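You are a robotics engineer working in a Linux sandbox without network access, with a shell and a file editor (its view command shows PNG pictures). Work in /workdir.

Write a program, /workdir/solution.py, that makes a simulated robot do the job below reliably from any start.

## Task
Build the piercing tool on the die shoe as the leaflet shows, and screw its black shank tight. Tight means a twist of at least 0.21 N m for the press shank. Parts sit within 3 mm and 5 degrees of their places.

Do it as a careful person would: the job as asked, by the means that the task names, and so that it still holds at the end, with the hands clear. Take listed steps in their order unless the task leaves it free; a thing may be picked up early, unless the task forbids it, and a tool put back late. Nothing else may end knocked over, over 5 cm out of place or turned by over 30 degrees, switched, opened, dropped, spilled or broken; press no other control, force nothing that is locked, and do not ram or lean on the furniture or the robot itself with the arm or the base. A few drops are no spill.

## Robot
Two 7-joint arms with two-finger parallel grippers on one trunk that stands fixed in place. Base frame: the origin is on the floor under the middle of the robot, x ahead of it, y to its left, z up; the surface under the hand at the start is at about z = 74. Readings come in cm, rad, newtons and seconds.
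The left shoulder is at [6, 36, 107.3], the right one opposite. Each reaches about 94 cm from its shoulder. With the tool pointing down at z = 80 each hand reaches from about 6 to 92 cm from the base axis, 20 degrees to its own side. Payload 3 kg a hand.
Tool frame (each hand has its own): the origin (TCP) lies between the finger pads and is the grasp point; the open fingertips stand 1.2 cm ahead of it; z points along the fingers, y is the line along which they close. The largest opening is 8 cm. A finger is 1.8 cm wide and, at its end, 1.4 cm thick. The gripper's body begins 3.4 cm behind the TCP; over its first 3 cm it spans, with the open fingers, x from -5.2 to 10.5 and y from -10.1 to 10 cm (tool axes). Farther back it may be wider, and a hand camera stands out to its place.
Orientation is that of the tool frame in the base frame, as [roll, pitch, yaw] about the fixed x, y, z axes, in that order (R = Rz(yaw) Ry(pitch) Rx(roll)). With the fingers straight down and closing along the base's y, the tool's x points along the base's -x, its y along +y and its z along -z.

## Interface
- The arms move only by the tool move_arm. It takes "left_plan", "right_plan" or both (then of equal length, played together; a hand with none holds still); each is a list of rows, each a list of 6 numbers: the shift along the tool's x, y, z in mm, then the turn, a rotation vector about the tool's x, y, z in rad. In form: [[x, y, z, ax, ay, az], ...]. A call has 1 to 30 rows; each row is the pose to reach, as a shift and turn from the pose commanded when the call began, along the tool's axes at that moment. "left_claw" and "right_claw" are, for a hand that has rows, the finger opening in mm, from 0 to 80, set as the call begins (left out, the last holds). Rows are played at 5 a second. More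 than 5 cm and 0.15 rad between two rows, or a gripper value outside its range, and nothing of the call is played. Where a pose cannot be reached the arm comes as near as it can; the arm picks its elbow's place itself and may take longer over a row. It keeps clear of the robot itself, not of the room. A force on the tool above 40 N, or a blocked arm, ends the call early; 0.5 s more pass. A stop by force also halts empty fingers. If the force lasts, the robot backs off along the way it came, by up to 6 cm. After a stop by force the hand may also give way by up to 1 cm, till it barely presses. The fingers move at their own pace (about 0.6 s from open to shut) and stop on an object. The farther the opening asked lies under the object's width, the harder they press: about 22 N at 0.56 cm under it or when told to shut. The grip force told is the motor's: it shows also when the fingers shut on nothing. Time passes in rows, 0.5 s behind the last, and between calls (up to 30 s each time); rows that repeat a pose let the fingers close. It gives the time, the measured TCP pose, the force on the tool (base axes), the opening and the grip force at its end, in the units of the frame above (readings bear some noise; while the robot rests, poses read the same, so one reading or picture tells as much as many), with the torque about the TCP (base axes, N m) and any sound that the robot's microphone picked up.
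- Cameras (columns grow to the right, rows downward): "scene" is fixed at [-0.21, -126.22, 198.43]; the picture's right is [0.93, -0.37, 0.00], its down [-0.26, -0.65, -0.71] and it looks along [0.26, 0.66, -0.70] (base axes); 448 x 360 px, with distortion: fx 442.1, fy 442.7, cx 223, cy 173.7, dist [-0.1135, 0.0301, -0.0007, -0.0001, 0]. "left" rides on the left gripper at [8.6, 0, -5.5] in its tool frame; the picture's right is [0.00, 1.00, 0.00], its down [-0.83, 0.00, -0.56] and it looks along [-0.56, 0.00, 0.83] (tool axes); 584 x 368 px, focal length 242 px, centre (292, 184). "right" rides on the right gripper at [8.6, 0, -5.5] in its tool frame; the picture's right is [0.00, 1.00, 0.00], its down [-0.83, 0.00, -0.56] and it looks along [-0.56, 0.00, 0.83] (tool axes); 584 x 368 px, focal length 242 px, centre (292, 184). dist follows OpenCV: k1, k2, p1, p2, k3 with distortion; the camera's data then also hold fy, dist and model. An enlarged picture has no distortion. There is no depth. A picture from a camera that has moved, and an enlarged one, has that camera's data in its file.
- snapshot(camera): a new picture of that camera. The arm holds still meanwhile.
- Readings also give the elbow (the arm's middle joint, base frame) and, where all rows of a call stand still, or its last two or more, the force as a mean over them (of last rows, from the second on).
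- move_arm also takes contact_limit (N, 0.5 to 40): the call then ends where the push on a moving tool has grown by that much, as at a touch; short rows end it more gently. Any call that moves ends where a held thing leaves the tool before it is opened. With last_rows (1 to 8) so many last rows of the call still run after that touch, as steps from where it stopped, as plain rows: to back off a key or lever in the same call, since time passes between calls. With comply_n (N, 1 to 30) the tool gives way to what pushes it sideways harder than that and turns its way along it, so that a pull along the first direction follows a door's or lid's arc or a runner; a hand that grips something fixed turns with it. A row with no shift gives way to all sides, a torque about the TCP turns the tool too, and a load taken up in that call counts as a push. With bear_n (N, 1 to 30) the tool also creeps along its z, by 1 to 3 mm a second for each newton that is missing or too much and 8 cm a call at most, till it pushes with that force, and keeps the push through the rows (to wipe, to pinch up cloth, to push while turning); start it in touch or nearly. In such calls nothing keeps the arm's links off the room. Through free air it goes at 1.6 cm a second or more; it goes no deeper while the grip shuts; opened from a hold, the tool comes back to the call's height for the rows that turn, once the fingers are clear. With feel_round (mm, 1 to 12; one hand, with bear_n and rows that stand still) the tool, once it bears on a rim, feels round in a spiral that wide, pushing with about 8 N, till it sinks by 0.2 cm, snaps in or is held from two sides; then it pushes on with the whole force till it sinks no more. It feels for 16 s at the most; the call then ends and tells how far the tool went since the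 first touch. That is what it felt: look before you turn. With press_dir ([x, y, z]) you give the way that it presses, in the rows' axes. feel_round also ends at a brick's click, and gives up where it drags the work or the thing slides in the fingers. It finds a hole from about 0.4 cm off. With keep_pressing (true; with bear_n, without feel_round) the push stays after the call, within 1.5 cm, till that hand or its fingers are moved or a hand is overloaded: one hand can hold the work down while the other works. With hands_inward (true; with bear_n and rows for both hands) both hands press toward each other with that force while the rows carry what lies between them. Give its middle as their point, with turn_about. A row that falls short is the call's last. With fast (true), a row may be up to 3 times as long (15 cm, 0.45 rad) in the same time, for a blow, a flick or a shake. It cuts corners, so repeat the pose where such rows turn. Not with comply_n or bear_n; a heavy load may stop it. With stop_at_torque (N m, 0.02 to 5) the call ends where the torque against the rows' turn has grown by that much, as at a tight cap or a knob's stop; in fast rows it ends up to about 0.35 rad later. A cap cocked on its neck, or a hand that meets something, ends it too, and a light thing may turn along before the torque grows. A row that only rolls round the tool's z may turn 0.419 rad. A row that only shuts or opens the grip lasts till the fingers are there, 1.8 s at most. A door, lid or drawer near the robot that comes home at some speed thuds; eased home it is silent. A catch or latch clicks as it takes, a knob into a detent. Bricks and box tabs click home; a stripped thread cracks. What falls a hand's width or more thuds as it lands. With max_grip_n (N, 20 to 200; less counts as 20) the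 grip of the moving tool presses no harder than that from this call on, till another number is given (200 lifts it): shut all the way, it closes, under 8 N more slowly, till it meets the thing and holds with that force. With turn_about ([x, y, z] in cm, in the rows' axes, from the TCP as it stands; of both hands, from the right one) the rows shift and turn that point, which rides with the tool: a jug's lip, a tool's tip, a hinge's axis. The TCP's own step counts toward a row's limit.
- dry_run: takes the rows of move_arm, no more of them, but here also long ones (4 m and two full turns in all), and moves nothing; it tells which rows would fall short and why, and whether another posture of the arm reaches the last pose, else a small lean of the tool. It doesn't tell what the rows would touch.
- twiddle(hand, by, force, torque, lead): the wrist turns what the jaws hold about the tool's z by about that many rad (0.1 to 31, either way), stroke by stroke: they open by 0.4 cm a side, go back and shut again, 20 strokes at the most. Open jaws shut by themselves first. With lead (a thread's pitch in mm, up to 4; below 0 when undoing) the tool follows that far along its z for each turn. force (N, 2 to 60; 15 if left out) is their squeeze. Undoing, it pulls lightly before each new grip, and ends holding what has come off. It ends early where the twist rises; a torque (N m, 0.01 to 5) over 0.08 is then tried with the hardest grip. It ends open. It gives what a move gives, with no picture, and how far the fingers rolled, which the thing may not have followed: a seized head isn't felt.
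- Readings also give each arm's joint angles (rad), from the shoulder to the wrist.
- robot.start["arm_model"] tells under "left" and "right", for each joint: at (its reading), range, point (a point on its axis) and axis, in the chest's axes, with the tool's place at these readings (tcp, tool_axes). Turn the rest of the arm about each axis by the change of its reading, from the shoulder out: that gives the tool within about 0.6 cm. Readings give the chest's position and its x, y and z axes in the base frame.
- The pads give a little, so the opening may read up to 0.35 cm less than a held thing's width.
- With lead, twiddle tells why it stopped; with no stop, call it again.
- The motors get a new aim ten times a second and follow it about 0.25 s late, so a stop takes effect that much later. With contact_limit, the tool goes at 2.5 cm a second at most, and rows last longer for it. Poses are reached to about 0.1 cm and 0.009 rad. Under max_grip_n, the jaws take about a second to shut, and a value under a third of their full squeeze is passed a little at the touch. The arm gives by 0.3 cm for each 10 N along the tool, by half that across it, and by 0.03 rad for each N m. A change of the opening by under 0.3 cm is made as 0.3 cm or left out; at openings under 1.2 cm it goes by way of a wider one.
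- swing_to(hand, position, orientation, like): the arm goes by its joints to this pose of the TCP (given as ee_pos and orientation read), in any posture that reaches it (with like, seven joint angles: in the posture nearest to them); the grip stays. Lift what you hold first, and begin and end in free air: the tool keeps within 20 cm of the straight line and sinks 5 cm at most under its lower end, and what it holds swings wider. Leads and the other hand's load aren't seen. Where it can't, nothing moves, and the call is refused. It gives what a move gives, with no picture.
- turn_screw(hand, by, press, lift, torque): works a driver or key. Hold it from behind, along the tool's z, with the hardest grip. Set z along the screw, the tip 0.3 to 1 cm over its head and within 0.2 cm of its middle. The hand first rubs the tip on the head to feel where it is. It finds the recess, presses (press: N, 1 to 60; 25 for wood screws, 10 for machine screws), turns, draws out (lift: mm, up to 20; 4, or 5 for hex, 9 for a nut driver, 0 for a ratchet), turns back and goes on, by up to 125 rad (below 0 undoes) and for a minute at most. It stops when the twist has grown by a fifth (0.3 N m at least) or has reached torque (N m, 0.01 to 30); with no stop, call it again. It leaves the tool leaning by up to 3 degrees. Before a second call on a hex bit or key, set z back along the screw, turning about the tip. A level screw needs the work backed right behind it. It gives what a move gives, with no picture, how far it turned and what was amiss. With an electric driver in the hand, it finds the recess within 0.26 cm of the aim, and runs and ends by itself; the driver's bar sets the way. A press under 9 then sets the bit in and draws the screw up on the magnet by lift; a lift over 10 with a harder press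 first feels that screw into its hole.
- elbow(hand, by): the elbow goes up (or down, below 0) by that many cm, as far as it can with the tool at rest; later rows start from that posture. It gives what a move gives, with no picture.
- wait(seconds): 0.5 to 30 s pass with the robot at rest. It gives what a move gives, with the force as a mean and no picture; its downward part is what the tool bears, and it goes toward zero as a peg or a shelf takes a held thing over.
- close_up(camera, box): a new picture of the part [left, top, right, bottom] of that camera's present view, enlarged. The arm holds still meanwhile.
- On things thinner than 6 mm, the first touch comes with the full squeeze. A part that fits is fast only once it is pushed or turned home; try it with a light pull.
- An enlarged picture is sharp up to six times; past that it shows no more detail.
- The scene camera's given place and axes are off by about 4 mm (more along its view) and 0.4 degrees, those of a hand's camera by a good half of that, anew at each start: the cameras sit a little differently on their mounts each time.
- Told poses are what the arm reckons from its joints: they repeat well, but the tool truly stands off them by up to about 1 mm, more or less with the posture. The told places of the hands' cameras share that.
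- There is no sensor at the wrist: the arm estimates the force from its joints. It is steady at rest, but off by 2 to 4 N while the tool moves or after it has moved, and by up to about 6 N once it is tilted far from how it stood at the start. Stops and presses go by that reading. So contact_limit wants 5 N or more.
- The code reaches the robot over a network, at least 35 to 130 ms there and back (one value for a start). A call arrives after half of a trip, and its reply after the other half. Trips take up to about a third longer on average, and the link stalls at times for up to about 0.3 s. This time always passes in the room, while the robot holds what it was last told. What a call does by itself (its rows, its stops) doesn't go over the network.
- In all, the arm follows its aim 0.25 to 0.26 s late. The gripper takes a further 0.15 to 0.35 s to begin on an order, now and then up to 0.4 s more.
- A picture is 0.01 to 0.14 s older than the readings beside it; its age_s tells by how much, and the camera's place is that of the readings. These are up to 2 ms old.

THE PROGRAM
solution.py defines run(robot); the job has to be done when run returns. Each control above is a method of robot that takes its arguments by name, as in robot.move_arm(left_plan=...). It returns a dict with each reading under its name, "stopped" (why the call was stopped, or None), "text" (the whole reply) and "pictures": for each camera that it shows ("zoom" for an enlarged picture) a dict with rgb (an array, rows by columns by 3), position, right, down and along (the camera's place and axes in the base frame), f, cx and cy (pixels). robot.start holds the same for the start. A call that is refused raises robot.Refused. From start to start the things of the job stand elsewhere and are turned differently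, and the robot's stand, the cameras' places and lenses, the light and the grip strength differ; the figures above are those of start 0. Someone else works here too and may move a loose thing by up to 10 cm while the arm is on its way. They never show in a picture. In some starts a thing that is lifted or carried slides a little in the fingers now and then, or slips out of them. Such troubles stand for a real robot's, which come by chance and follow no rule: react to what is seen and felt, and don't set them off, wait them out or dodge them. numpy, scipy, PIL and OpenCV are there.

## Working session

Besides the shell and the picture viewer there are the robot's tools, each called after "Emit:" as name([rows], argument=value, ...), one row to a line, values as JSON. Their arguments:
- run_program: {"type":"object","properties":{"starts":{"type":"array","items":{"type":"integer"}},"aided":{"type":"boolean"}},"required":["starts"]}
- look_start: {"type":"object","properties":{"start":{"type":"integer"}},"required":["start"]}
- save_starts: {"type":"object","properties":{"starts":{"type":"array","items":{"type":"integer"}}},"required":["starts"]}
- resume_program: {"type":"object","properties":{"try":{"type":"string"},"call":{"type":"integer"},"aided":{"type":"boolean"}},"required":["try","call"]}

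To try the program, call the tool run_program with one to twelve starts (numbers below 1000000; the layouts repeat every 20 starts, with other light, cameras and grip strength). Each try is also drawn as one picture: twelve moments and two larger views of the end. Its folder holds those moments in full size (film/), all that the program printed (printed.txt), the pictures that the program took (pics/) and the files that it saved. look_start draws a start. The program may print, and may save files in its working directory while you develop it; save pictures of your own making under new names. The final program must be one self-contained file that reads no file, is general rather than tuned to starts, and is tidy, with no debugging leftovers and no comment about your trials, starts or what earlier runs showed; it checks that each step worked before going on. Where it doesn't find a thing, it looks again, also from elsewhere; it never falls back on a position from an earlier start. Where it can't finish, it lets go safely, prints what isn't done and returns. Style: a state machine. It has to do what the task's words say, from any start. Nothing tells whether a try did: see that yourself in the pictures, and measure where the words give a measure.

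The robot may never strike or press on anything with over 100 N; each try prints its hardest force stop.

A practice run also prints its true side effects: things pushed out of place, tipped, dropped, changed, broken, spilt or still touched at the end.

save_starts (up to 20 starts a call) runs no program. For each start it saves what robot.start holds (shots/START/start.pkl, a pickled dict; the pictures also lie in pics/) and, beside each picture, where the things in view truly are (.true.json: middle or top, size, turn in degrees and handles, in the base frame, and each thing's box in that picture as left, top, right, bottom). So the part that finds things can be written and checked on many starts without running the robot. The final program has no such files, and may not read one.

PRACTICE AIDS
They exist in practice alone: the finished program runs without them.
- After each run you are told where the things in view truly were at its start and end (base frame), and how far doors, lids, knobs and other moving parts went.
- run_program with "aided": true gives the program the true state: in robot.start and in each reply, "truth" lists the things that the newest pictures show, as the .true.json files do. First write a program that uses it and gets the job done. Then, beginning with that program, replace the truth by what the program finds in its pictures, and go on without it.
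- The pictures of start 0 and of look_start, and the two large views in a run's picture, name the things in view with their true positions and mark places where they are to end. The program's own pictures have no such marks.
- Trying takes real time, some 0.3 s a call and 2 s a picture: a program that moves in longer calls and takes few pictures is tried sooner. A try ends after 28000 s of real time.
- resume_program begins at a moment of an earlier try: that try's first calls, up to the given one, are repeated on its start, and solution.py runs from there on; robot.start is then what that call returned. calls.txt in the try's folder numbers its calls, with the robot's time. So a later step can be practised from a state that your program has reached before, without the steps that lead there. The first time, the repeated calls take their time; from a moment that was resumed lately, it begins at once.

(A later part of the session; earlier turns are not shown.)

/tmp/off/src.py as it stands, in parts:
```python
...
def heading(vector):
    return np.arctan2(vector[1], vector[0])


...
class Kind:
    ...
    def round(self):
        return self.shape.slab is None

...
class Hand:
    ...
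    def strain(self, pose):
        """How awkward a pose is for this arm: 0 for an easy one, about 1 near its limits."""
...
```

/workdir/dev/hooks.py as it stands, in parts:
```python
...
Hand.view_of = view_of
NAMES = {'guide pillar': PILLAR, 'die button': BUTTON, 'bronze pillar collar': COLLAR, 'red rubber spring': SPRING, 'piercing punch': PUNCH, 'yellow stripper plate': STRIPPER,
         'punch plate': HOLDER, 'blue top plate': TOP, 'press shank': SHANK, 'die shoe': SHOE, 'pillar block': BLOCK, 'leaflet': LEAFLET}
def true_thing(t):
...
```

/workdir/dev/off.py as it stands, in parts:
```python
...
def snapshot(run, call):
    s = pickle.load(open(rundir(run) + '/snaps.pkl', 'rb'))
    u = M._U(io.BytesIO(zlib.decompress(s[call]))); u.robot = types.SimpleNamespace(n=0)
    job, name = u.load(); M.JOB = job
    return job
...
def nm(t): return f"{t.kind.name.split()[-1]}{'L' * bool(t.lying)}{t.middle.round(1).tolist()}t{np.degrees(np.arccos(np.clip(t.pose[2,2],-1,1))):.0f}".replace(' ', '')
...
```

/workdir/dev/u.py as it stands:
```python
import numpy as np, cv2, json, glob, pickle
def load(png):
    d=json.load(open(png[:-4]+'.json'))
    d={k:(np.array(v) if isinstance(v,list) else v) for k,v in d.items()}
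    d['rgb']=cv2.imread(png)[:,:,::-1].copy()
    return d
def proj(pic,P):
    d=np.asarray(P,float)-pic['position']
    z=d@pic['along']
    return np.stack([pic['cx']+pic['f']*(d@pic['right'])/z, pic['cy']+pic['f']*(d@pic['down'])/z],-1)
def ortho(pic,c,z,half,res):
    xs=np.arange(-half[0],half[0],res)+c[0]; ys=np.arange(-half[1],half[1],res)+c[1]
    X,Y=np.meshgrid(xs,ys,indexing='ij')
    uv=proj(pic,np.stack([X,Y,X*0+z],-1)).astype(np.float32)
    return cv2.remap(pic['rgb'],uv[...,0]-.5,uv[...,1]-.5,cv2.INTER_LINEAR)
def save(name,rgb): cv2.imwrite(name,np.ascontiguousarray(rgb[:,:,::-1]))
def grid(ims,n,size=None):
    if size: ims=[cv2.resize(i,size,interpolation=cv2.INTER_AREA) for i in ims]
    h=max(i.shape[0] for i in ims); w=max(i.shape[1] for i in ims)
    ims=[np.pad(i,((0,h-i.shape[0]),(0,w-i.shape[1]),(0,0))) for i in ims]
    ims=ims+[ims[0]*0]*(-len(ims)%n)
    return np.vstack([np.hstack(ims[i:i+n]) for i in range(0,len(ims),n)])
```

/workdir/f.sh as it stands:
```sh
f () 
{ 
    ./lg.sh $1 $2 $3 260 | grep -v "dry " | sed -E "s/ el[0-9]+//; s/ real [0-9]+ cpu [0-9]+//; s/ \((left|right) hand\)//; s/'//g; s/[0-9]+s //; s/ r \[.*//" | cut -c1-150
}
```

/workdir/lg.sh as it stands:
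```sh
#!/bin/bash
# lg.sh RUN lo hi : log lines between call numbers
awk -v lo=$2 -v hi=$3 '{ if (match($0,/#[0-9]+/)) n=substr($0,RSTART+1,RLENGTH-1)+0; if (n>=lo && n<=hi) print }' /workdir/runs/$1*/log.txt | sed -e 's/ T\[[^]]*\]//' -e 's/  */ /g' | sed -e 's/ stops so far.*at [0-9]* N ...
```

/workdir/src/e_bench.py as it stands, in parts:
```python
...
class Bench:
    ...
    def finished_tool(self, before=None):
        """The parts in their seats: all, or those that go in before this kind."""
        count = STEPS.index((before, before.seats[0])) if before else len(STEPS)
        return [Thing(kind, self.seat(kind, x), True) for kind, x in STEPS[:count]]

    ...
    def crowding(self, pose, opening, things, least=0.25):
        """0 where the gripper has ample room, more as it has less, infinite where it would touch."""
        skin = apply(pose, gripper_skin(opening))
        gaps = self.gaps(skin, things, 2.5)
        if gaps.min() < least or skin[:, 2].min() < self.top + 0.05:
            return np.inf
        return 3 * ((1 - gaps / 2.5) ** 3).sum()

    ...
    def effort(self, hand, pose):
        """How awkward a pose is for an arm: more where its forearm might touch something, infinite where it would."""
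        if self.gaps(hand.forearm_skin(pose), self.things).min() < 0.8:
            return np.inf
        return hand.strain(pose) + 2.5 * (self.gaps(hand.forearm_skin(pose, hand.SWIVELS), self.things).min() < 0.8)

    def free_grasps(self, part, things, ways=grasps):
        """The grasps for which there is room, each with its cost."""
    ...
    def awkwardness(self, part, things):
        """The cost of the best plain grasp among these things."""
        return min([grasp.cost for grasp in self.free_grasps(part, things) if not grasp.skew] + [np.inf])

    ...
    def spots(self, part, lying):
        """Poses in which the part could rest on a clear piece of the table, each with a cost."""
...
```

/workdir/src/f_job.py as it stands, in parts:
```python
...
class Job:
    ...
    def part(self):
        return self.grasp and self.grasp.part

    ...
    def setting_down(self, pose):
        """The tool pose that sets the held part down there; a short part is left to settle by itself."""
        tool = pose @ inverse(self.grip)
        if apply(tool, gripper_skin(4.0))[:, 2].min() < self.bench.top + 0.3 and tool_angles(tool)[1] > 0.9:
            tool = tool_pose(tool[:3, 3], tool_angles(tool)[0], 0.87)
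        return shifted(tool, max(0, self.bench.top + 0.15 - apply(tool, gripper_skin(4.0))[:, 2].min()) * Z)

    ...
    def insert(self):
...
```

```bash
cd /workdir && cp -r src src_ctx7; . ./f.sh; f 040_start89 225 285; grep -E "REFUSED|Traceback" runs/040_start89/log.txt | head; ls runs/040_start89 | head -20
```

```text
 #225 r p[61.96 -7.9 91.58] a[0.78 0.4 0.04] F[ 0. -0.9 -0.6] o3.12 g0.1
STATE press die button seat #225
 #226 r {right_claw: 0.0} p[61.96 -7.9 91.57] a[0.78 0.4 0.04] F[ 0.1 -1. -0.7] o0.0 g19.2
 #227 r p[61.93 -7.72 80.73] a[ 0.78 -0.2 -0.46] F[ 0. -0.5 -1.8] o0.0 g18.9
 #228 r p[61.95 -7.78 79.89] a[ 0.78 0. -0.46] F[-3.5 -1.1 7.4] o0.0 g18.7
 #229 r p[61.95 -7.78 79.88] a[ 0.78 0. -0.46] F[-3.8 -1.6 10. ] o0.0 g19.2
 #230 r p[61.96 -7.81 79.75] a[ 0.78 0. -0.46] F[-5. -2.4 12.6] o0.0 g19.1
 #231 r p[61.94 -7.78 79.63] a[ 0.78 -0.2 -0.46] F[-5.8 -3.3 13.8] o0.0 g18.8
 #232 r p[61.94 -7.78 79.62] a[ 0.78 -0.2 -0.46] F[-7. -4.1 16.7] o0.0 g18.9
 #233 r p[61.92 -7.77 79.47] a[ 0.78 -0.2 -0.46] F[-7.6 -4.8 17.2] o0.0 g19.0
 #234 r p[61.91 -7.8 79.33] a[ 0.78 -0.5 -0.66] F[-4.1 -2.7 16. ] o0.0 g19.6
 #235 r p[61.91 -7.78 79.24] a[ 0.78 -0.5 -0.66] F[-4.4 -2.8 17.7] o0.0 g18.8
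 #236 r p[61.91 -7.78 79.24] a[ 0.78 -0.5 -0.66] F[-4.9 -3.3 19.3] o0.0 g19.4
 #237 r p[61.99 -7.78 91.53] a[ 0.78 -0.2 -0.46] F[ 0.2 0.4 -2. ] o0.0 g19.2
 #238 r {right_claw: 30.999999999999996} p[61.99 -7.78 91.51] a[ 0.78 -0.2 -0.46] F[ 0.2 0.1 -2.1] o3.1 g0.1
STATE check die button seat #238
 SEE height_over_seat die button sc 0.85 n [183] at [62.02 -7.75 75.6 ] d [0.03 0.02 0.02]
STATE next_step die button seat #239
 #240 r p[ 37.99 -62.06 109.27] a[ 0. 0.2 -0.06] F[ 0.2 2.5 -1.3] o3.1 g0.1
STATE approach yellow stripper plate move #241
 #242 l {left_claw: 52.0} p[ 38.02 62.01 109.28] a[-0. 0. 0.36] F[-0.9 1.3 -0.6] o5.21 g0.0
 #243 l p[48.59 -2.94 82.42] a[-1.08 0.2 -0.16] F[-0.1 0.8 -0.7] o5.21 g0.1
 #244 l p[ 50.48 -14.4 88.91] a[-1.27 0.4 0.04] F[-0.4 0.7 -1.1] o5.21 g0.0
 SEE measure yellow stripper plate sc 0.93 n [256, 234] at [ 50.94 -15.68 73.98] d [ 0.02 -0.01 -0.01]
STATE take yellow stripper plate move #246
 #247 l p[ 50.5 -14.43 79.78] a[-1.27 0.4 0.04] F[-0.6 0.6 0.9] o5.21 g0.1
 SEE measure yellow stripper plate sc 0.87 n [253, 239] at [ 50.94 -15.71 74. ] d [-0. -0.04 0.02]
 #250 l p[ 50.51 -14.48 78.37] a[-1.27 0.2 0.04] F[-1.7 1.2 1.2] o5.21 g0.2
 #251 l {contact_limit: 12} p[ 50.53 -14.52 75.33] a[-1.28 0.2 -0.06] F[-1.2 -0.6 0.2] o5.21 g0.1
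 #252 l {left_claw: 0.0, max_grip_n: 200} p[ 50.53 -14.49 75.29] a[-1.28 0.3 -0.06] F[-0.6 -0.9 -0.1] o4.01 g24.6
 #253 l p[ 50.52 -14.45 78.79] a[-1.28 0.5 -0.04] F[-0.5 -0.2 -6.1] o4.01 g24.6
STATE put_down yellow stripper plate move #253
 GRIP [-1.27 -0.02 1.29] was [-1.29 0. 1.29] turn [ 0.01 -0.2 0.12]
SETBACK there is no room to put the yellow stripper plate down
STATE recover yellow stripper plate move #260
 #261 l p[ 50.54 -14.45 80.28] a[-1.28 0.5 -0.04] F[-1.2 0.6 -5.5] o4.01 g25.3
STATE put_down yellow stripper plate move #261
 GRIP [-1.27 -0.03 1.29] was [-1.27 -0.02 1.29] turn [-0.04 0.07 0.09]
SETBACK there is no room to put the yellow stripper plate down
STATE recover yellow stripper plate move #268
 #269 l p[ 50.48 -14.4 81.75] a[-1.28 0.5 -0.04] F[-0.3 0.4 -6. ] o4.01 g25.1
STATE put_down yellow stripper plate move #269
 GRIP [-1.27 -0.03 1.29] was [-1.27 -0.03 1.29] turn [-0.07 0. 0.03]
SETBACK there is no room to put the yellow stripper plate down
STATE recover yellow stripper plate move #276
 #277 l p[ 50.55 -14.44 83.33] a[-1.28 0.5 -0.04] F[-1.2 0.9 -5.2] o4.01 g25.2
STATE put_down yellow stripper plate move #277
 GRIP [-1.27 -0.02 1.29] was [-1.27 -0.03 1.29] turn [-0.06 -0.05 -0.05]
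SETBACK there is no room to put the yellow stripper plate down
STATE recover yellow stripper plate move #284
 #285 l p[ 50.51 -14.42 84.78] a[-1.28 0.5 -0.04] F[ 0.1 0.1 -6.2] o4.01 g25.3
STATE put_down yellow stripper plate move #285
 GRIP [-1.27 -0.02 1.29] was [-1.27 -0.02 1.29] turn [-0.01 0.02 0.03]
REFUSED move_arm row 1 steps farther than a row can; nothing moved
calls.txt
film
film.png
fit_0099_0.jpg
fit_0101_0.jpg
fit_0117_0.jpg
fit_0119_0.jpg
fit_0150_0.jpg
fit_0152_0.jpg
fit_0179_0.jpg
fit_0183_0.jpg
fit_0185_0.jpg
fit_0211_0.jpg
fit_0213_0.jpg
fit_0239_0.jpg
fit_0246_0.jpg
fit_0246_1.jpg
fit_0249_0.jpg
fit_0249_1.jpg
log.txt
```

```bash
cd /workdir && . ./f.sh; grep -E "STOCK|IDENT|DROP|SETBACK|REFUSED|Traceback" runs/040_start80/log.txt | cut -c1-220; f 040_start80 95 210 | grep -vE "^ *#"
```

```text
  IDENT [52.  27.  77.2] piercing punch [52.  27.  77.2] axis [0. 0. 1.]
  IDENT [42.8 11.8 80.8] guide pillar [42.9 11.7 80.8] axis [0. 0. 1.]
  IDENT [ 31.3 -18.2  75.4] press shank [ 31.4 -18.2  75.4] axis [-0.2  -0.98 -0.07]
  DROP die button [ 44.19 -10.45  81.86]
SETBACK the die button was dropped
  STOCK gone new doubts button[52.9,-7.8,76.2] buttonL[53.4,-7.8,76.2]
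  IDENT [52.9 -7.8 76.2] die button [53.4 -7.9 76.1] axis [-1.    0.04  0.  ]
SETBACK the die button is not where it was
  STOCK gone new doubts buttonL[52.1,-25.2,76.2] button[52.3,-25.0,76.2] buttonL[61.9,-42.0,76.4]
  IDENT [ 52.1 -25.2  76.2] die button [ 52.1 -25.5  76.1] axis [-0.94  0.33  0.  ]
SETBACK the die button is not where it was
  STOCK gone new doubts buttonL[52.0,4.2,76.2] buttonL[44.0,-53.3,75.2]
  IDENT [52.   4.2 76.2] die button [52.1  4.4 76. ] axis [ 0.94 -0.35  0.  ]
SETBACK the die button is not where it was
  STOCK gone new doubts buttonL[55.1,-13.1,76.2] button[55.1,-13.1,76.2] button[38.6,29.6,75.2] buttonL[54.3,-6.7,75.2]
  IDENT [ 55.1 -13.1  76.2] die button [ 55.1 -13.5  76.1] axis [-0.94  0.33  0.  ]
SETBACK the die button is not where it was
  STOCK gone new doubts
  IDENT [ 55.1 -13.5  76.1]
  STOCK gone new doubts buttonL[26.9,21.6,76.2] button[75.3,61.0,75.2] button[26.9,21.3,76.2] buttonL[24.0,43.6,75.2]
  IDENT [26.9 21.6 76.2] die button [26.7 21.6 76. ] axis [-1.   -0.06  0.  ]
SETBACK the die button is not where it was
  STOCK gone new doubts buttonL[21.1,3.9,75.2] button[51.8,4.8,76.2] buttonL[20.1,23.7,75.2] buttonL[21.0,1.6,75.2]
  IDENT [21.1  3.9 75.2]
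  IDENT [26.7 21.6 76. ]
  IDENT [51.8  4.8 76.2] die button [52.1  4.6 76.1] axis [-0.95  0.32  0.  ]
SETBACK the die button is not where it was
 DROP die button [ 44.19 -10.45 81.86]
SETBACK the die button was dropped
STATE recover die button seat #98
STATE find_parts #106
 STOCK gone new doubts button[52.9,-7.8,76.2] buttonL[53.4,-7.8,76.2]
STATE inspect #106
 IDENT [52.9 -7.8 76.2] die button [53.4 -7.9 76.1] axis [-1. 0.04 0. ]
STATE inspect #114
STATE next_step #114
STATE approach die button seat #116
 SEE measure die button sc 0.95 n [204] at [23.67 17.6 73.95] d [-0.02 0.06 -0. ]
STATE take die button seat #120
 SEE measure die button sc 0.89 n [201] at [23.68 17.61 73.94] d [ 0.01 0.01 -0.01]
STATE carry die button seat #126
STATE line_up die button seat #128
 GRIP [-0.07 0.01 2.62] was [-0.06 0. 2.63] turn [ 0. -0.05 -0. ]
STATE insert die button seat #131
STATE press die button seat #135
STATE check die button seat #146
 SEE height_over_seat die button sc 0.87 n [181] at [ 41.98 -12.16 75.49] d [ 0.02 0.03 -0.06]
STATE next_step die button seat #147
STATE approach yellow stripper plate move #148
 SEE measure yellow stripper plate sc 0.90 n [217, 259] at [ 55.91 -10.46 73.98] d [0.09 0.04 0.02]
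STATE take yellow stripper plate move #152
 SEE measure yellow stripper plate sc 0.77 n [207, 255] at [ 55.93 -10.46 73.99] d [0.01 0. 0.02]
STATE put_down yellow stripper plate move #159
 GRIP [-0.67 0.01 1.32] was [-0.68 0. 1.3 ] turn [-0.09 -0.05 -0.19]
STATE next_step yellow stripper plate move #165
STATE approach die button move #166
 SEE measure die button sc 0.14 n [189] at [53.95 -7.49 76.08] d [-0.64 0.41 -0. ]
SETBACK the die button is not where it was
STATE recover die button move #169
STATE find_parts #177
 STOCK gone new doubts buttonL[52.1,-25.2,76.2] button[52.3,-25.0,76.2] buttonL[61.9,-42.0,76.4]
STATE inspect #177
 IDENT [ 52.1 -25.2 76.2] die button [ 52.1 -25.5 76.1] axis [-0.94 0.33 0. ]
STATE inspect #185
STATE next_step #185
STATE approach yellow stripper plate move #186
 SEE measure yellow stripper plate sc 0.88 n [219, 256] at [ 53.7 -28.77 73.97] d [0.02 0. 0.02]
STATE take yellow stripper plate move #190
 SEE measure yellow stripper plate sc 0.74 n [201, 253] at [ 53.75 -28.77 74. ] d [0.06 0.01 0.04]
STATE put_down yellow stripper plate move #197
 GRIP [-1.29 0.01 1.39] was [-1.3 0. 1.34] turn [-0.12 0. 0.22]
STATE next_step yellow stripper plate move #203
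STATE approach die button move #204
 SEE measure die button sc -0.19 n [190] at [ 52.46 -25.03 76.11] d [-0.72 0.89 -0. ]
SETBACK the die button is not where it was
STATE recover die button move #207
```

```bash
cd /workdir && ./lg.sh 040_start89 253 300 260 | cut -c1-260 | head -60; sed -n 1,60p dev/off.py
```

```text
 #253 450s l p[ 50.52 -14.45 78.79] a[-1.28 0.5 -0.04] F[-0.5 -0.2 -6.1] o4.01 g24.6 el124
STATE put_down yellow stripper plate move #253 real 616 cpu 96
 GRIP [-1.27 -0.02 1.29] was [-1.29 0. 1.29] turn [ 0.01 -0.2 0.12]
 #255 dry left left hand would fall short: row 10, 11, 12, 13, 14 (row 10: the arm is stretched; short by 0.8 cm and 0.0 rad; no clear posture reaches the last pose 
 #256 dry left left hand would fall short: row 11, 12, 13, 14 (row 11: the arm is stretched; short by 2.0 cm and 0.017 rad; no clear posture reaches the last pose fr
 #257 dry left left hand would fall short: row 10, 11, 12, 13, 14 (row 10: the arm is stretched; short by 2.9 cm and 0.035 rad; no clear posture reaches the last pos
 #258 dry left left hand would fall short: row 11, 12, 13, 14 (row 11: the arm is stretched; short by 1.8 cm and 0.192 rad; no clear posture reaches the last pose fr
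 #259 dry left left hand would fall short: row 12, 13, 14 (row 12: the arm is stretched; short by 3.1 cm and 0.227 rad; no clear posture reaches the last pose from h
 #260 dry left left hand would fall short: row 10, 11, 12, 13, 14 (row 10: the arm is stretched; short by 1.3 cm and 0.122 rad; no clear posture reaches the last pos
SETBACK there is no room to put the yellow stripper plate down
STATE recover yellow stripper plate move #260 real 637 cpu 102
 #261 458s l p[ 50.54 -14.45 80.28] a[-1.28 0.5 -0.04] F[-1.2 0.6 -5.5] o4.01 g25.3 el125
STATE put_down yellow stripper plate move #261 real 639 cpu 102
 GRIP [-1.27 -0.03 1.29] was [-1.27 -0.02 1.29] turn [-0.04 0.07 0.09]
 #263 dry left left hand would fall short: row 10, 11, 12, 13, 14 (row 10: the arm is stretched; short by 0.8 cm and 0.0 rad; no clear posture reaches the last pose 
 #264 dry left left hand would fall short: row 11, 12, 13, 14 (row 11: the arm is stretched; short by 2.0 cm and 0.017 rad; no clear posture reaches the last pose fr
 #265 dry left left hand would fall short: row 10, 11, 12, 13, 14 (row 10: the arm is stretched; short by 2.8 cm and 0.035 rad; no clear posture reaches the last pos
 #266 dry left left hand would fall short: row 11, 12, 13, 14 (row 11: the arm is stretched; short by 1.8 cm and 0.192 rad; no clear posture reaches the last pose fr
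 #267 dry left left hand would fall short: row 12, 13, 14 (row 12: the arm is stretched; short by 3.0 cm and 0.209 rad; no clear posture reaches the last pose from h
 #268 dry left left hand would fall short: row 10, 11, 12, 13, 14 (row 10: the arm is stretched; short by 1.3 cm and 0.122 rad; no clear posture reaches the last pos
SETBACK there is no room to put the yellow stripper plate down
STATE recover yellow stripper plate move #268 real 657 cpu 107
 #269 465s l p[ 50.48 -14.4 81.75] a[-1.28 0.5 -0.04] F[-0.3 0.4 -6. ] o4.01 g25.1 el125
STATE put_down yellow stripper plate move #269 real 659 cpu 107
 GRIP [-1.27 -0.03 1.29] was [-1.27 -0.03 1.29] turn [-0.07 0. 0.03]
 #271 dry left left hand would fall short: row 10, 11, 12, 13, 14 (row 10: the arm is stretched; short by 0.8 cm and 0.0 rad; no clear posture reaches the last pose 
 #272 dry left left hand would fall short: row 11, 12, 13, 14 (row 11: the arm is stretched; short by 2.0 cm and 0.017 rad; no clear posture reaches the last pose fr
 #273 dry left left hand would fall short: row 10, 11, 12, 13, 14 (row 10: the arm is stretched; short by 2.8 cm and 0.035 rad; no clear posture reaches the last pos
 #274 dry left left hand would fall short: row 11, 12, 13, 14 (row 11: the arm is stretched; short by 1.8 cm and 0.192 rad; no clear posture reaches the last pose fr
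 #275 dry left left hand would fall short: row 12, 13, 14 (row 12: the arm is stretched; short by 3.0 cm and 0.209 rad; no clear posture reaches the last pose from h
 #276 dry left left hand would fall short: row 10, 11, 12, 13, 14 (row 10: the arm is stretched; short by 1.3 cm and 0.122 rad; no clear posture reaches the last pos
SETBACK there is no room to put the yellow stripper plate down
STATE recover yellow stripper plate move #276 real 679 cpu 113
 #277 472s l p[ 50.55 -14.44 83.33] a[-1.28 0.5 -0.04] F[-1.2 0.9 -5.2] o4.01 g25.2 el126
STATE put_down yellow stripper plate move #277 real 681 cpu 113
 GRIP [-1.27 -0.02 1.29] was [-1.27 -0.03 1.29] turn [-0.06 -0.05 -0.05]
 #279 dry left left hand would fall short: row 10, 11, 12, 13, 14 (row 10: the arm is stretched; short by 0.8 cm and 0.0 rad; no clear posture reaches the last pose 
 #280 dry left left hand would fall short: row 11, 12, 13, 14 (row 11: the arm is stretched; short by 2.0 cm and 0.017 rad; no clear posture reaches the last pose fr
 #281 dry left left hand would fall short: row 10, 11, 12, 13, 14 (row 10: the arm is stretched; short by 2.9 cm and 0.035 rad; no clear posture reaches the last pos
 #282 dry left left hand would fall short: row 11, 12, 13, 14 (row 11: the arm is stretched; short by 1.8 cm and 0.175 rad; no clear posture reaches the last pose fr
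 #283 dry left left hand would fall short: row 12, 13, 14 (row 12: the arm is stretched; short by 3.0 cm and 0.209 rad; no clear posture reaches the last pose from h
 #284 dry left left hand would fall short: row 10, 11, 12, 13, 14 (row 10: the arm is stretched; short by 1.2 cm and 0.122 rad; no clear posture reaches the last pos
SETBACK there is no room to put the yellow stripper plate down
STATE recover yellow stripper plate move #284 real 702 cpu 118
 #285 479s l p[ 50.51 -14.42 84.78] a[-1.28 0.5 -0.04] F[ 0.1 0.1 -6.2] o4.01 g25.3 el127
STATE put_down yellow stripper plate move #285 real 704 cpu 118
 GRIP [-1.27 -0.02 1.29] was [-1.27 -0.02 1.29] turn [-0.01 0.02 0.03]
 #287 dry left left hand would fall short: row 10, 11, 12, 13, 14 (row 10: the arm is stretched; short by 0.9 cm and 0.017 rad; no clear posture reaches the last pos
 #288 dry left left hand would fall short: row 11, 12, 13, 14 (row 11: the arm is stretched; short by 2.0 cm and 0.017 rad; no clear posture reaches the last pose fr
 #289 dry left left hand would fall short: row 10, 11, 12, 13, 14 (row 10: the arm is stretched; short by 2.8 cm and 0.035 rad; no clear posture reaches the last pos
 #290 dry left left hand would fall short: row 11, 12, 13, 14 (row 11: the arm is stretched; short by 1.7 cm and 0.175 rad; no clear posture reaches the last pose fr
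 #291 dry left left hand would fall short: row 12, 13, 14 (row 12: the arm is stretched; short by 3.0 cm and 0.209 rad; no clear posture reaches the last pose from h
 #292 dry left left hand would fall short: row 10, 11, 12, 13, 14 (row 10: the arm is stretched; short by 1.3 cm and 0.122 rad; no clear posture reaches the last pos
SETBACK there is no room to put the yellow stripper plate down
STATE recover yellow stripper plate move #292 real 724 cpu 124
 #293 486s l p[ 50.52 -14.45 86.35] a[-1.28 0.5 -0.04] F[-0.7 0. -7.2] o4.01 g24.6 el128
STATE put_down yellow stripper plate move #293 real 726 cpu 124
 GRIP [-1.27 -0.03 1.29] was [-1.27 -0.02 1.29] turn [-0.04 0.02 0.03]
 #295 dry left left hand would fall short: row 10, 11, 12, 13, 14 (row 10: the arm is stretched; short by 0.9 cm and 0.017 rad; no clear posture reaches the last pos
 #296 dry left left hand would fall short: row 11, 12, 13, 14 (row 11: the arm is stretched; short by 2.0 cm and 0.017 rad; no clear posture reaches the last pose fr
"""offline helper: exec the current sources, load state snapshots"""
import glob, os, pickle, zlib, io, sys, numpy as np
os.makedirs('/tmp/off', exist_ok=True); os.chdir('/tmp/off')
sys.path.insert(0, '/workdir/dev')
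import types
M = types.ModuleType('solution'); sys.modules['solution'] = M
_src = ''.join(open(f).read() for f in sorted(glob.glob('/workdir/src/[a-z]_*.py'))) + open('/workdir/dev/hooks.py').read()
open('/tmp/off/src.py', 'w').write(_src)
exec(compile(_src, '/tmp/off/src.py', 'exec'), M.__dict__)
globals().update({k: v for k, v in M.__dict__.items() if not k.startswith('__')})
def rundir(run): return glob.glob(f'/workdir/runs/{run}*')[0]
def snapshot(run, call):
    s = pickle.load(open(rundir(run) + '/snaps.pkl', 'rb'))
    u = M._U(io.BytesIO(zlib.decompress(s[call]))); u.robot = types.SimpleNamespace(n=0)
    job, name = u.load(); M.JOB = job
    return job
import cv2
def views_of(run):
    d = rundir(run); out = {}
    for n, side, camera, tool, opening, focal, centre in pickle.load(open(d + '/views.pkl', 'rb')):
        out[n] = (side, camera, tool, opening, focal, centre)
    return out
def view(run, n, vs=None):
    side, camera, tool, opening, focal, centre = (vs or views_of(run))[n]
    f = zoom_files(run)[n]
    return View({'rgb': cv2.imread(f)[:, :, ::-1].copy(), 'f': focal, 'cx': centre[0] + .5, 'cy': centre[1] + .5}, camera, tool, opening)

def zoom_files(run):
    d = rundir(run)
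    calls = [int(l.split()[0]) for l in open(d + '/calls.txt') if 'close_up' in l]
    files = sorted(glob.glob(d + '/pics/*_zoom.png'), key=lambda f: int(os.path.basename(f).split('_')[0]))
    return dict(zip(calls[::-1], files[::-1]))
def survey(run, calibrated=True):
    """the survey views of a run and the true things"""
    d = rundir(run); sv = pickle.load(open(d + '/survey.pkl', 'rb')); vs = {}
    for n, *rest in pickle.load(open(d + '/views.pkl', 'rb')):
        if calibrated or n not in vs: vs[n] = rest
    truth = {}
    for _, n, tr in sv:
        for t in tr or []: truth[t['name'], round(t['centre'][0]), round(t['centre'][1])] = t
    return [view(run, n, vs) for _, n, _ in sv], [true_thing(t) for t in truth.values() if t['name'] in NAMES], list(truth.values())
def draw(v, things, others=()):
    im = v.rgb[:, :, ::-1].copy()
    for t in things:
        e = v.visible_edges(t, others)
        if e.shape[1]:
            for u in v.project(apply(t.pose, e[0])): cv2.circle(im, tuple(np.round(u * 16).astype(int)), 9, (0, 255, 0), -1, cv2.LINE_AA, 4)
    return im
from u import grid
def sweep_views(run, lo=0, hi=29):
    vs = views_of(run)
    return [view(run, n, vs) for n in sorted(vs) if lo <= n <= hi]
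Sighting.refine = M._refine
def stock_case(run, call, hi):
    """the bench of the state at this call, and the views taken up to hi"""
    job = snapshot(run, call); b = job.bench
    if job.part is not None and not job.part.built_in: b.things = [t for t in b.things if t is not job.part]
    return b, sweep_views(run, call + 1, hi)
def nm(t): return f"{t.kind.name.split()[-1]}{'L' * bool(t.lying)}{t.middle.round(1).tolist()}t{np.degrees(np.arccos(np.clip(t.pose[2,2],-1,1))):.0f}".replace(' ', '')
Bench.take_stock = M._ts
```

View /workdir/runs/040_start89/film.png

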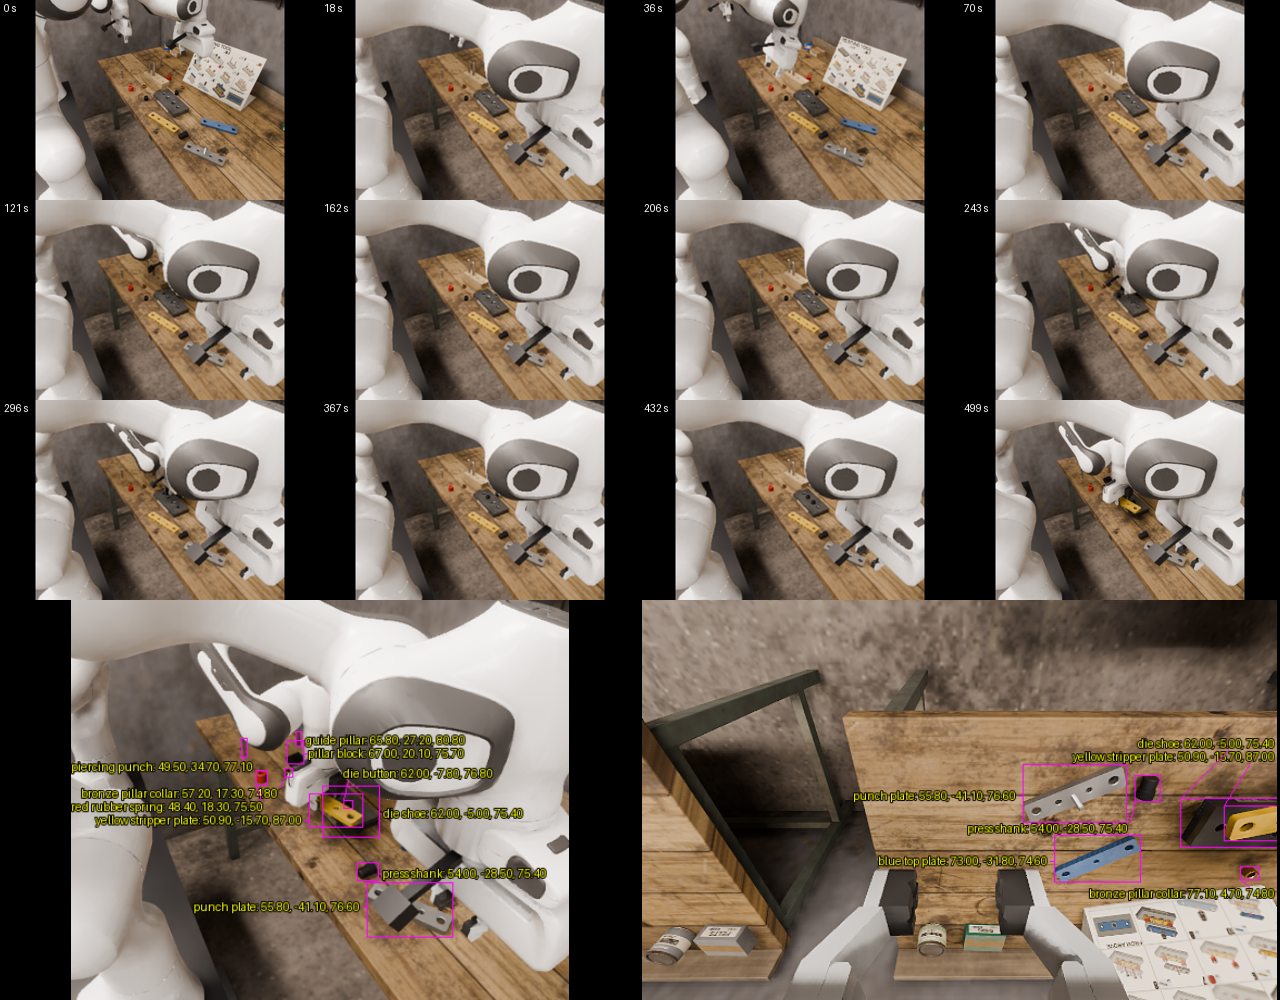

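```bash
cd /workdir && cat > t10.py <<'E'
import sys; sys.path.insert(0,'/workdir/dev')
from off import *
job = snapshot('040_start89', 253); b = job.bench
print(b.area); print([nm(t) for t in b.things])
sp = list(b.spots(job.part, False)); print(len(sp))
hand=job.hand
n=0
for c,p in sorted(sp,key=lambda s:s[0])[:30]:
    tool=job.setting_down(p)
    print(round(c,2), p[:2,3], round(heading(p[:3,0]),2), round(hand.strain(tool),2), b.crowding(tool,4.7,job.others,.8), b.effort(hand,tool))
for h in job.hands:
  print(h.side, sorted([(round(g.cost+b.effort(h,g.pose),2), g.aim, round(g.tool[0,3],1)) for g in b.free_grasps(job.part,job.others)])[:5])
fixed=[t for t in b.things if not t.kind.seats]
print(b.awkwardness(job.part, fixed + b.finished_tool(job.part.kind)), b.awkwardness(job.part, fixed))
E
python3 t10.py; ./lg.sh 040_start89 300 330 260 | grep -v dry | cut -c1-200
```

```text
(array([ 48.32, -41.04]), array([80.41, 36.77]))
['shoe[62.0,-5.0,75.4]t0', 'leafletL[97.9,-6.2,85.2]t60', 'plate[73.0,-31.7,74.6]t0', 'plate[50.9,-15.7,74.5]t0', 'plate[55.8,-41.0,76.6]t0', 'block[67.0,20.2,75.7]t0', 'spring[75.1,17.8,75.5]t0', 'pillar[66.6,22.5,80.8]t0', 'spring[48.3,18.3,75.5]t0', 'pillar[65.8,27.3,80.8]t0', 'collar[57.1,17.4,74.8]t0', 'punch[49.4,34.8,77.1]t0', 'collar[77.0,4.7,74.9]t0', 'shankL[53.9,-28.5,75.4]t94', 'punch[80.4,36.8,77.1]t0', 'button[62.0,-2.2,76.8]t0', 'button[62.0,-7.8,76.8]t0']
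13
1.67 [ 72.32 -11.04] -1.57 1.42 inf 1.419698439930684
1.67 [ 72.32 -11.04] 1.57 5.86 inf 5.855254574733786
1.68 [72.32 -8.04] -1.57 1.16 inf 1.155491897570186
1.68 [72.32 -8.04] 1.57 5.38 inf 5.380482620232228
1.8 [ 66.32 -20.04] -2.75 1.94 inf 1.9415673997664078
1.86 [72.32 -5.04] 1.57 4.94 inf 4.944243490922806
1.95 [ 75.32 -11.04] -1.57 1.87 0.040390413226756815 1.8738673672965382
1.95 [ 75.32 -11.04] 1.57 6.22 0.03149713000881568 6.216607020670396
2.21 [ 75.32 -14.04] -1.57 2.21 0.03133939249240449 2.213983547002582
2.23 [ 75.32 -14.04] 1.57 6.76 0.031216581548621322 6.761337616208028
2.34 [ 60.32 -29.04] -1.57 2.0 inf 1.9983981163687898
2.38 [75.32 -8.04] 1.57 5.71 0.041021594324789946 5.713669581264081
2.38 [75.32 -8.04] -1.57 1.58 0.04145084368056 1.5763994064741809
left [(np.float64(0.88), 'seat', np.float64(-1.3)), (np.float64(0.92), 'seat', np.float64(-0.6)), (np.float64(1.04), 'seat', np.float64(-2.0)), (np.float64(1.34), 'seat', np.float64(-2.6)), (np.float64(1.81), 'seat', np.float64(-3.2))]
right [(np.float64(1.29), 'seat', np.float64(0.6)), (np.float64(1.46), 'seat', np.float64(1.3)), (np.float64(1.83), 'seat', np.float64(2.0)), (np.float64(2.29), 'seat', np.float64(2.6)), (np.float64(2.38), 'seat', np.float64(3.2))]
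3.351720177733364 0.7547693858811251
SETBACK there is no room to put the yellow stripper plate down
STATE recover yellow stripper plate move #300 real 744 cpu 129
 #301 493s l p[ 50.54 -14.5 87.78] a[-1.28 0.5 -0.04] F[ 0. 0.7 -6.1] o4.01 g24.9 el128
STATE put_down yellow stripper plate move #301 real 746 cpu 129
 GRIP [-1.28 -0.03 1.29] was [-1.27 -0.03 1.29] turn [-0.02 0.01 0.04]
SETBACK there is no room to put the yellow stripper plate down
STATE recover yellow stripper plate move #308 real 765 cpu 134
```

```bash
cd /workdir && cat dev/u.py; ls shots | head -30; ls shots/9 shots/9/pics; cat lay.py
```

```text
import numpy as np, cv2, json, glob, pickle
def load(png):
    d=json.load(open(png[:-4]+'.json'))
    d={k:(np.array(v) if isinstance(v,list) else v) for k,v in d.items()}
    d['rgb']=cv2.imread(png)[:,:,::-1].copy()
    return d
def proj(pic,P):
    d=np.asarray(P,float)-pic['position']
    z=d@pic['along']
    return np.stack([pic['cx']+pic['f']*(d@pic['right'])/z, pic['cy']+pic['f']*(d@pic['down'])/z],-1)
def ortho(pic,c,z,half,res):
    xs=np.arange(-half[0],half[0],res)+c[0]; ys=np.arange(-half[1],half[1],res)+c[1]
    X,Y=np.meshgrid(xs,ys,indexing='ij')
    uv=proj(pic,np.stack([X,Y,X*0+z],-1)).astype(np.float32)
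    return cv2.remap(pic['rgb'],uv[...,0]-.5,uv[...,1]-.5,cv2.INTER_LINEAR)
def save(name,rgb): cv2.imwrite(name,np.ascontiguousarray(rgb[:,:,::-1]))
def grid(ims,n,size=None):
    if size: ims=[cv2.resize(i,size,interpolation=cv2.INTER_AREA) for i in ims]
    h=max(i.shape[0] for i in ims); w=max(i.shape[1] for i in ims)
    ims=[np.pad(i,((0,h-i.shape[0]),(0,w-i.shape[1]),(0,0))) for i in ims]
    ims=ims+[ims[0]*0]*(-len(ims)%n)
    return np.vstack([np.hstack(ims[i:i+n]) for i in range(0,len(ims),n)])
0
1
10
11
12
13
14
15
16
17
18
19
2
3
4
5
6
7
8
9
shots/9:
pics
start.pkl

shots/9/pics:
000_left.json
000_left.png
000_left.true.json
000_right.json
000_right.png
000_right.true.json
000_scene.json
000_scene.png
000_scene.true.json
import json,pickle,glob
for s in range(20):
    d=pickle.load(open(f'shots/{s}/start.pkl','rb'))
    T={}
    for c in ['scene','left','right']:
        for t in json.load(open(f'shots/{s}/pics/000_{c}.true.json'))['things']:
            T[(t['name'],tuple(t['centre']))]=t
    print(s,d['left_ee_pos'],d['right_ee_pos'],d['chest position'],d['pictures']['scene']['position'])
    o=[]
    for k in sorted(T):
        t=T[k]; n=''.join(w[:3] for w in t['name'].split())
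        o.append(f"{n}({t['centre'][0]:.0f},{t['centre'][1]:.0f},{t['yaw']:.0f}{'' if t['tilt']==0 else ',t%d'%t['tilt']})")
    print('   ',' '.join(o))
sz={}
for s in range(20):
    for c in ['scene','left','right']:
        for t in json.load(open(f'shots/{s}/pics/000_{c}.true.json'))['things']:
            sz.setdefault(t['name'],set()).add((tuple(t['size']),tuple(t['foot_top_z'])))
for k,v in sz.items(): print(k,v)
```

```bash
cd /workdir && cat > t11.py <<'E'
import sys; sys.path.insert(0,'dev')
from u import *
ims=[]; lo=[];hi=[]
for s in range(20):
    p=load(f'shots/{s}/pics/000_scene.png')
    xs=np.arange(0,130,.5); ys=np.arange(-90,90,.5)
    X,Y=np.meshgrid(xs,ys,indexing='ij'); P=np.stack([X,Y,X*0+74],-1)-p['position']
    z=P@p['along']; a=(P@p['right'])/z; b=(P@p['down'])/z
    k=p.get('dist',np.zeros(5)); r=a*a+b*b; m=1+k[0]*r+k[1]*r*r
    im=cv2.remap(p['rgb'],(p['cx']+p['f']*a*m).astype('f4'),(p['cy']+p['f']*b*m).astype('f4'),cv2.INTER_LINEAR)
    T={}
    for c in ['scene','left','right']:
        for t in json.load(open(f'shots/{s}/pics/000_{c}.true.json'))['things']: T[t['name'],tuple(t['centre'])]=t
    N=('guide pillar','die button','bronze pillar collar','red rubber spring','piercing punch','yellow stripper plate','punch plate','blue top plate','press shank','die shoe','pillar block')
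    c=np.array([t['centre'][:2] for t in T.values() if t['name'] in N]); sh=[t['centre'] for t in T.values() if t['name']=='die shoe']
    l,h=c.min(0),c.max(0)
    cv2.rectangle(im,(int(2*(l[1]+90)),int(2*l[0])),(int(2*(h[1]+90)),int(2*h[0])),(0,255,0),1)
    cv2.putText(im,str(s),(3,20),0,.7,(255,255,0),2)
    print(s,sh and sh[0][:2],l,h,[(t['name'],t['centre'][:2]) for t in T.values() if t['name'] not in N+('leaflet',)])
    ims.append(im)
save('pics/m.png',grid(ims,5))
E
python3 t11.py
```

```text
0 [] [ 23.7 -43.8] [60.  29.7] [('carton', [82.3, 37.6])]
1 [47.0, 5.0] [ 32.3 -30.9] [67.9 44.7] []
2 [] [ 34.1 -30.5] [61.3 34.6] []
3 [] [ 28.2 -41.8] [57.4 32.6] []
4 [42.0, -5.0] [ 26.5 -33.7] [60.4 33.7] []
5 [] [ 36.6 -29.8] [77.1 40.5] []
6 [52.0, -5.0] [ 37.5 -38.4] [71.1 33.9] []
7 [47.0, 5.0] [ 31.7 -28. ] [60.1 50.2] []
8 [57.0, -10.0] [ 40.9 -39.5] [73.  32.7] []
9 [62.0, -5.0] [ 48.4 -41.1] [80.4 36.8] []
10 [47.0, -5.0] [ 30.3 -35.4] [65.3 35.4] []
11 [] [ 31.  -47.8] [57.3 32.5] []
12 [42.0, -15.0] [ 26.  -49.4] [60.2 22.8] []
13 [57.0, -10.0] [ 42.  -41.6] [73.9 28.4] []
14 [52.0, -5.0] [ 36.7 -30.2] [69.8 30.5] []
15 [42.0, 0.0] [ 28.5 -25. ] [66.5 37.9] []
16 [42.0, -15.0] [ 27.4 -41.6] [66.1 33. ] []
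17 [] [ 27.4 -34.9] [55.8 36.5] []
18 [] [ 26.4 -42. ] [57.2 31.9] []
19 [47.0, 0.0] [ 32.7 -34.6] [69.3 47. ] []
```

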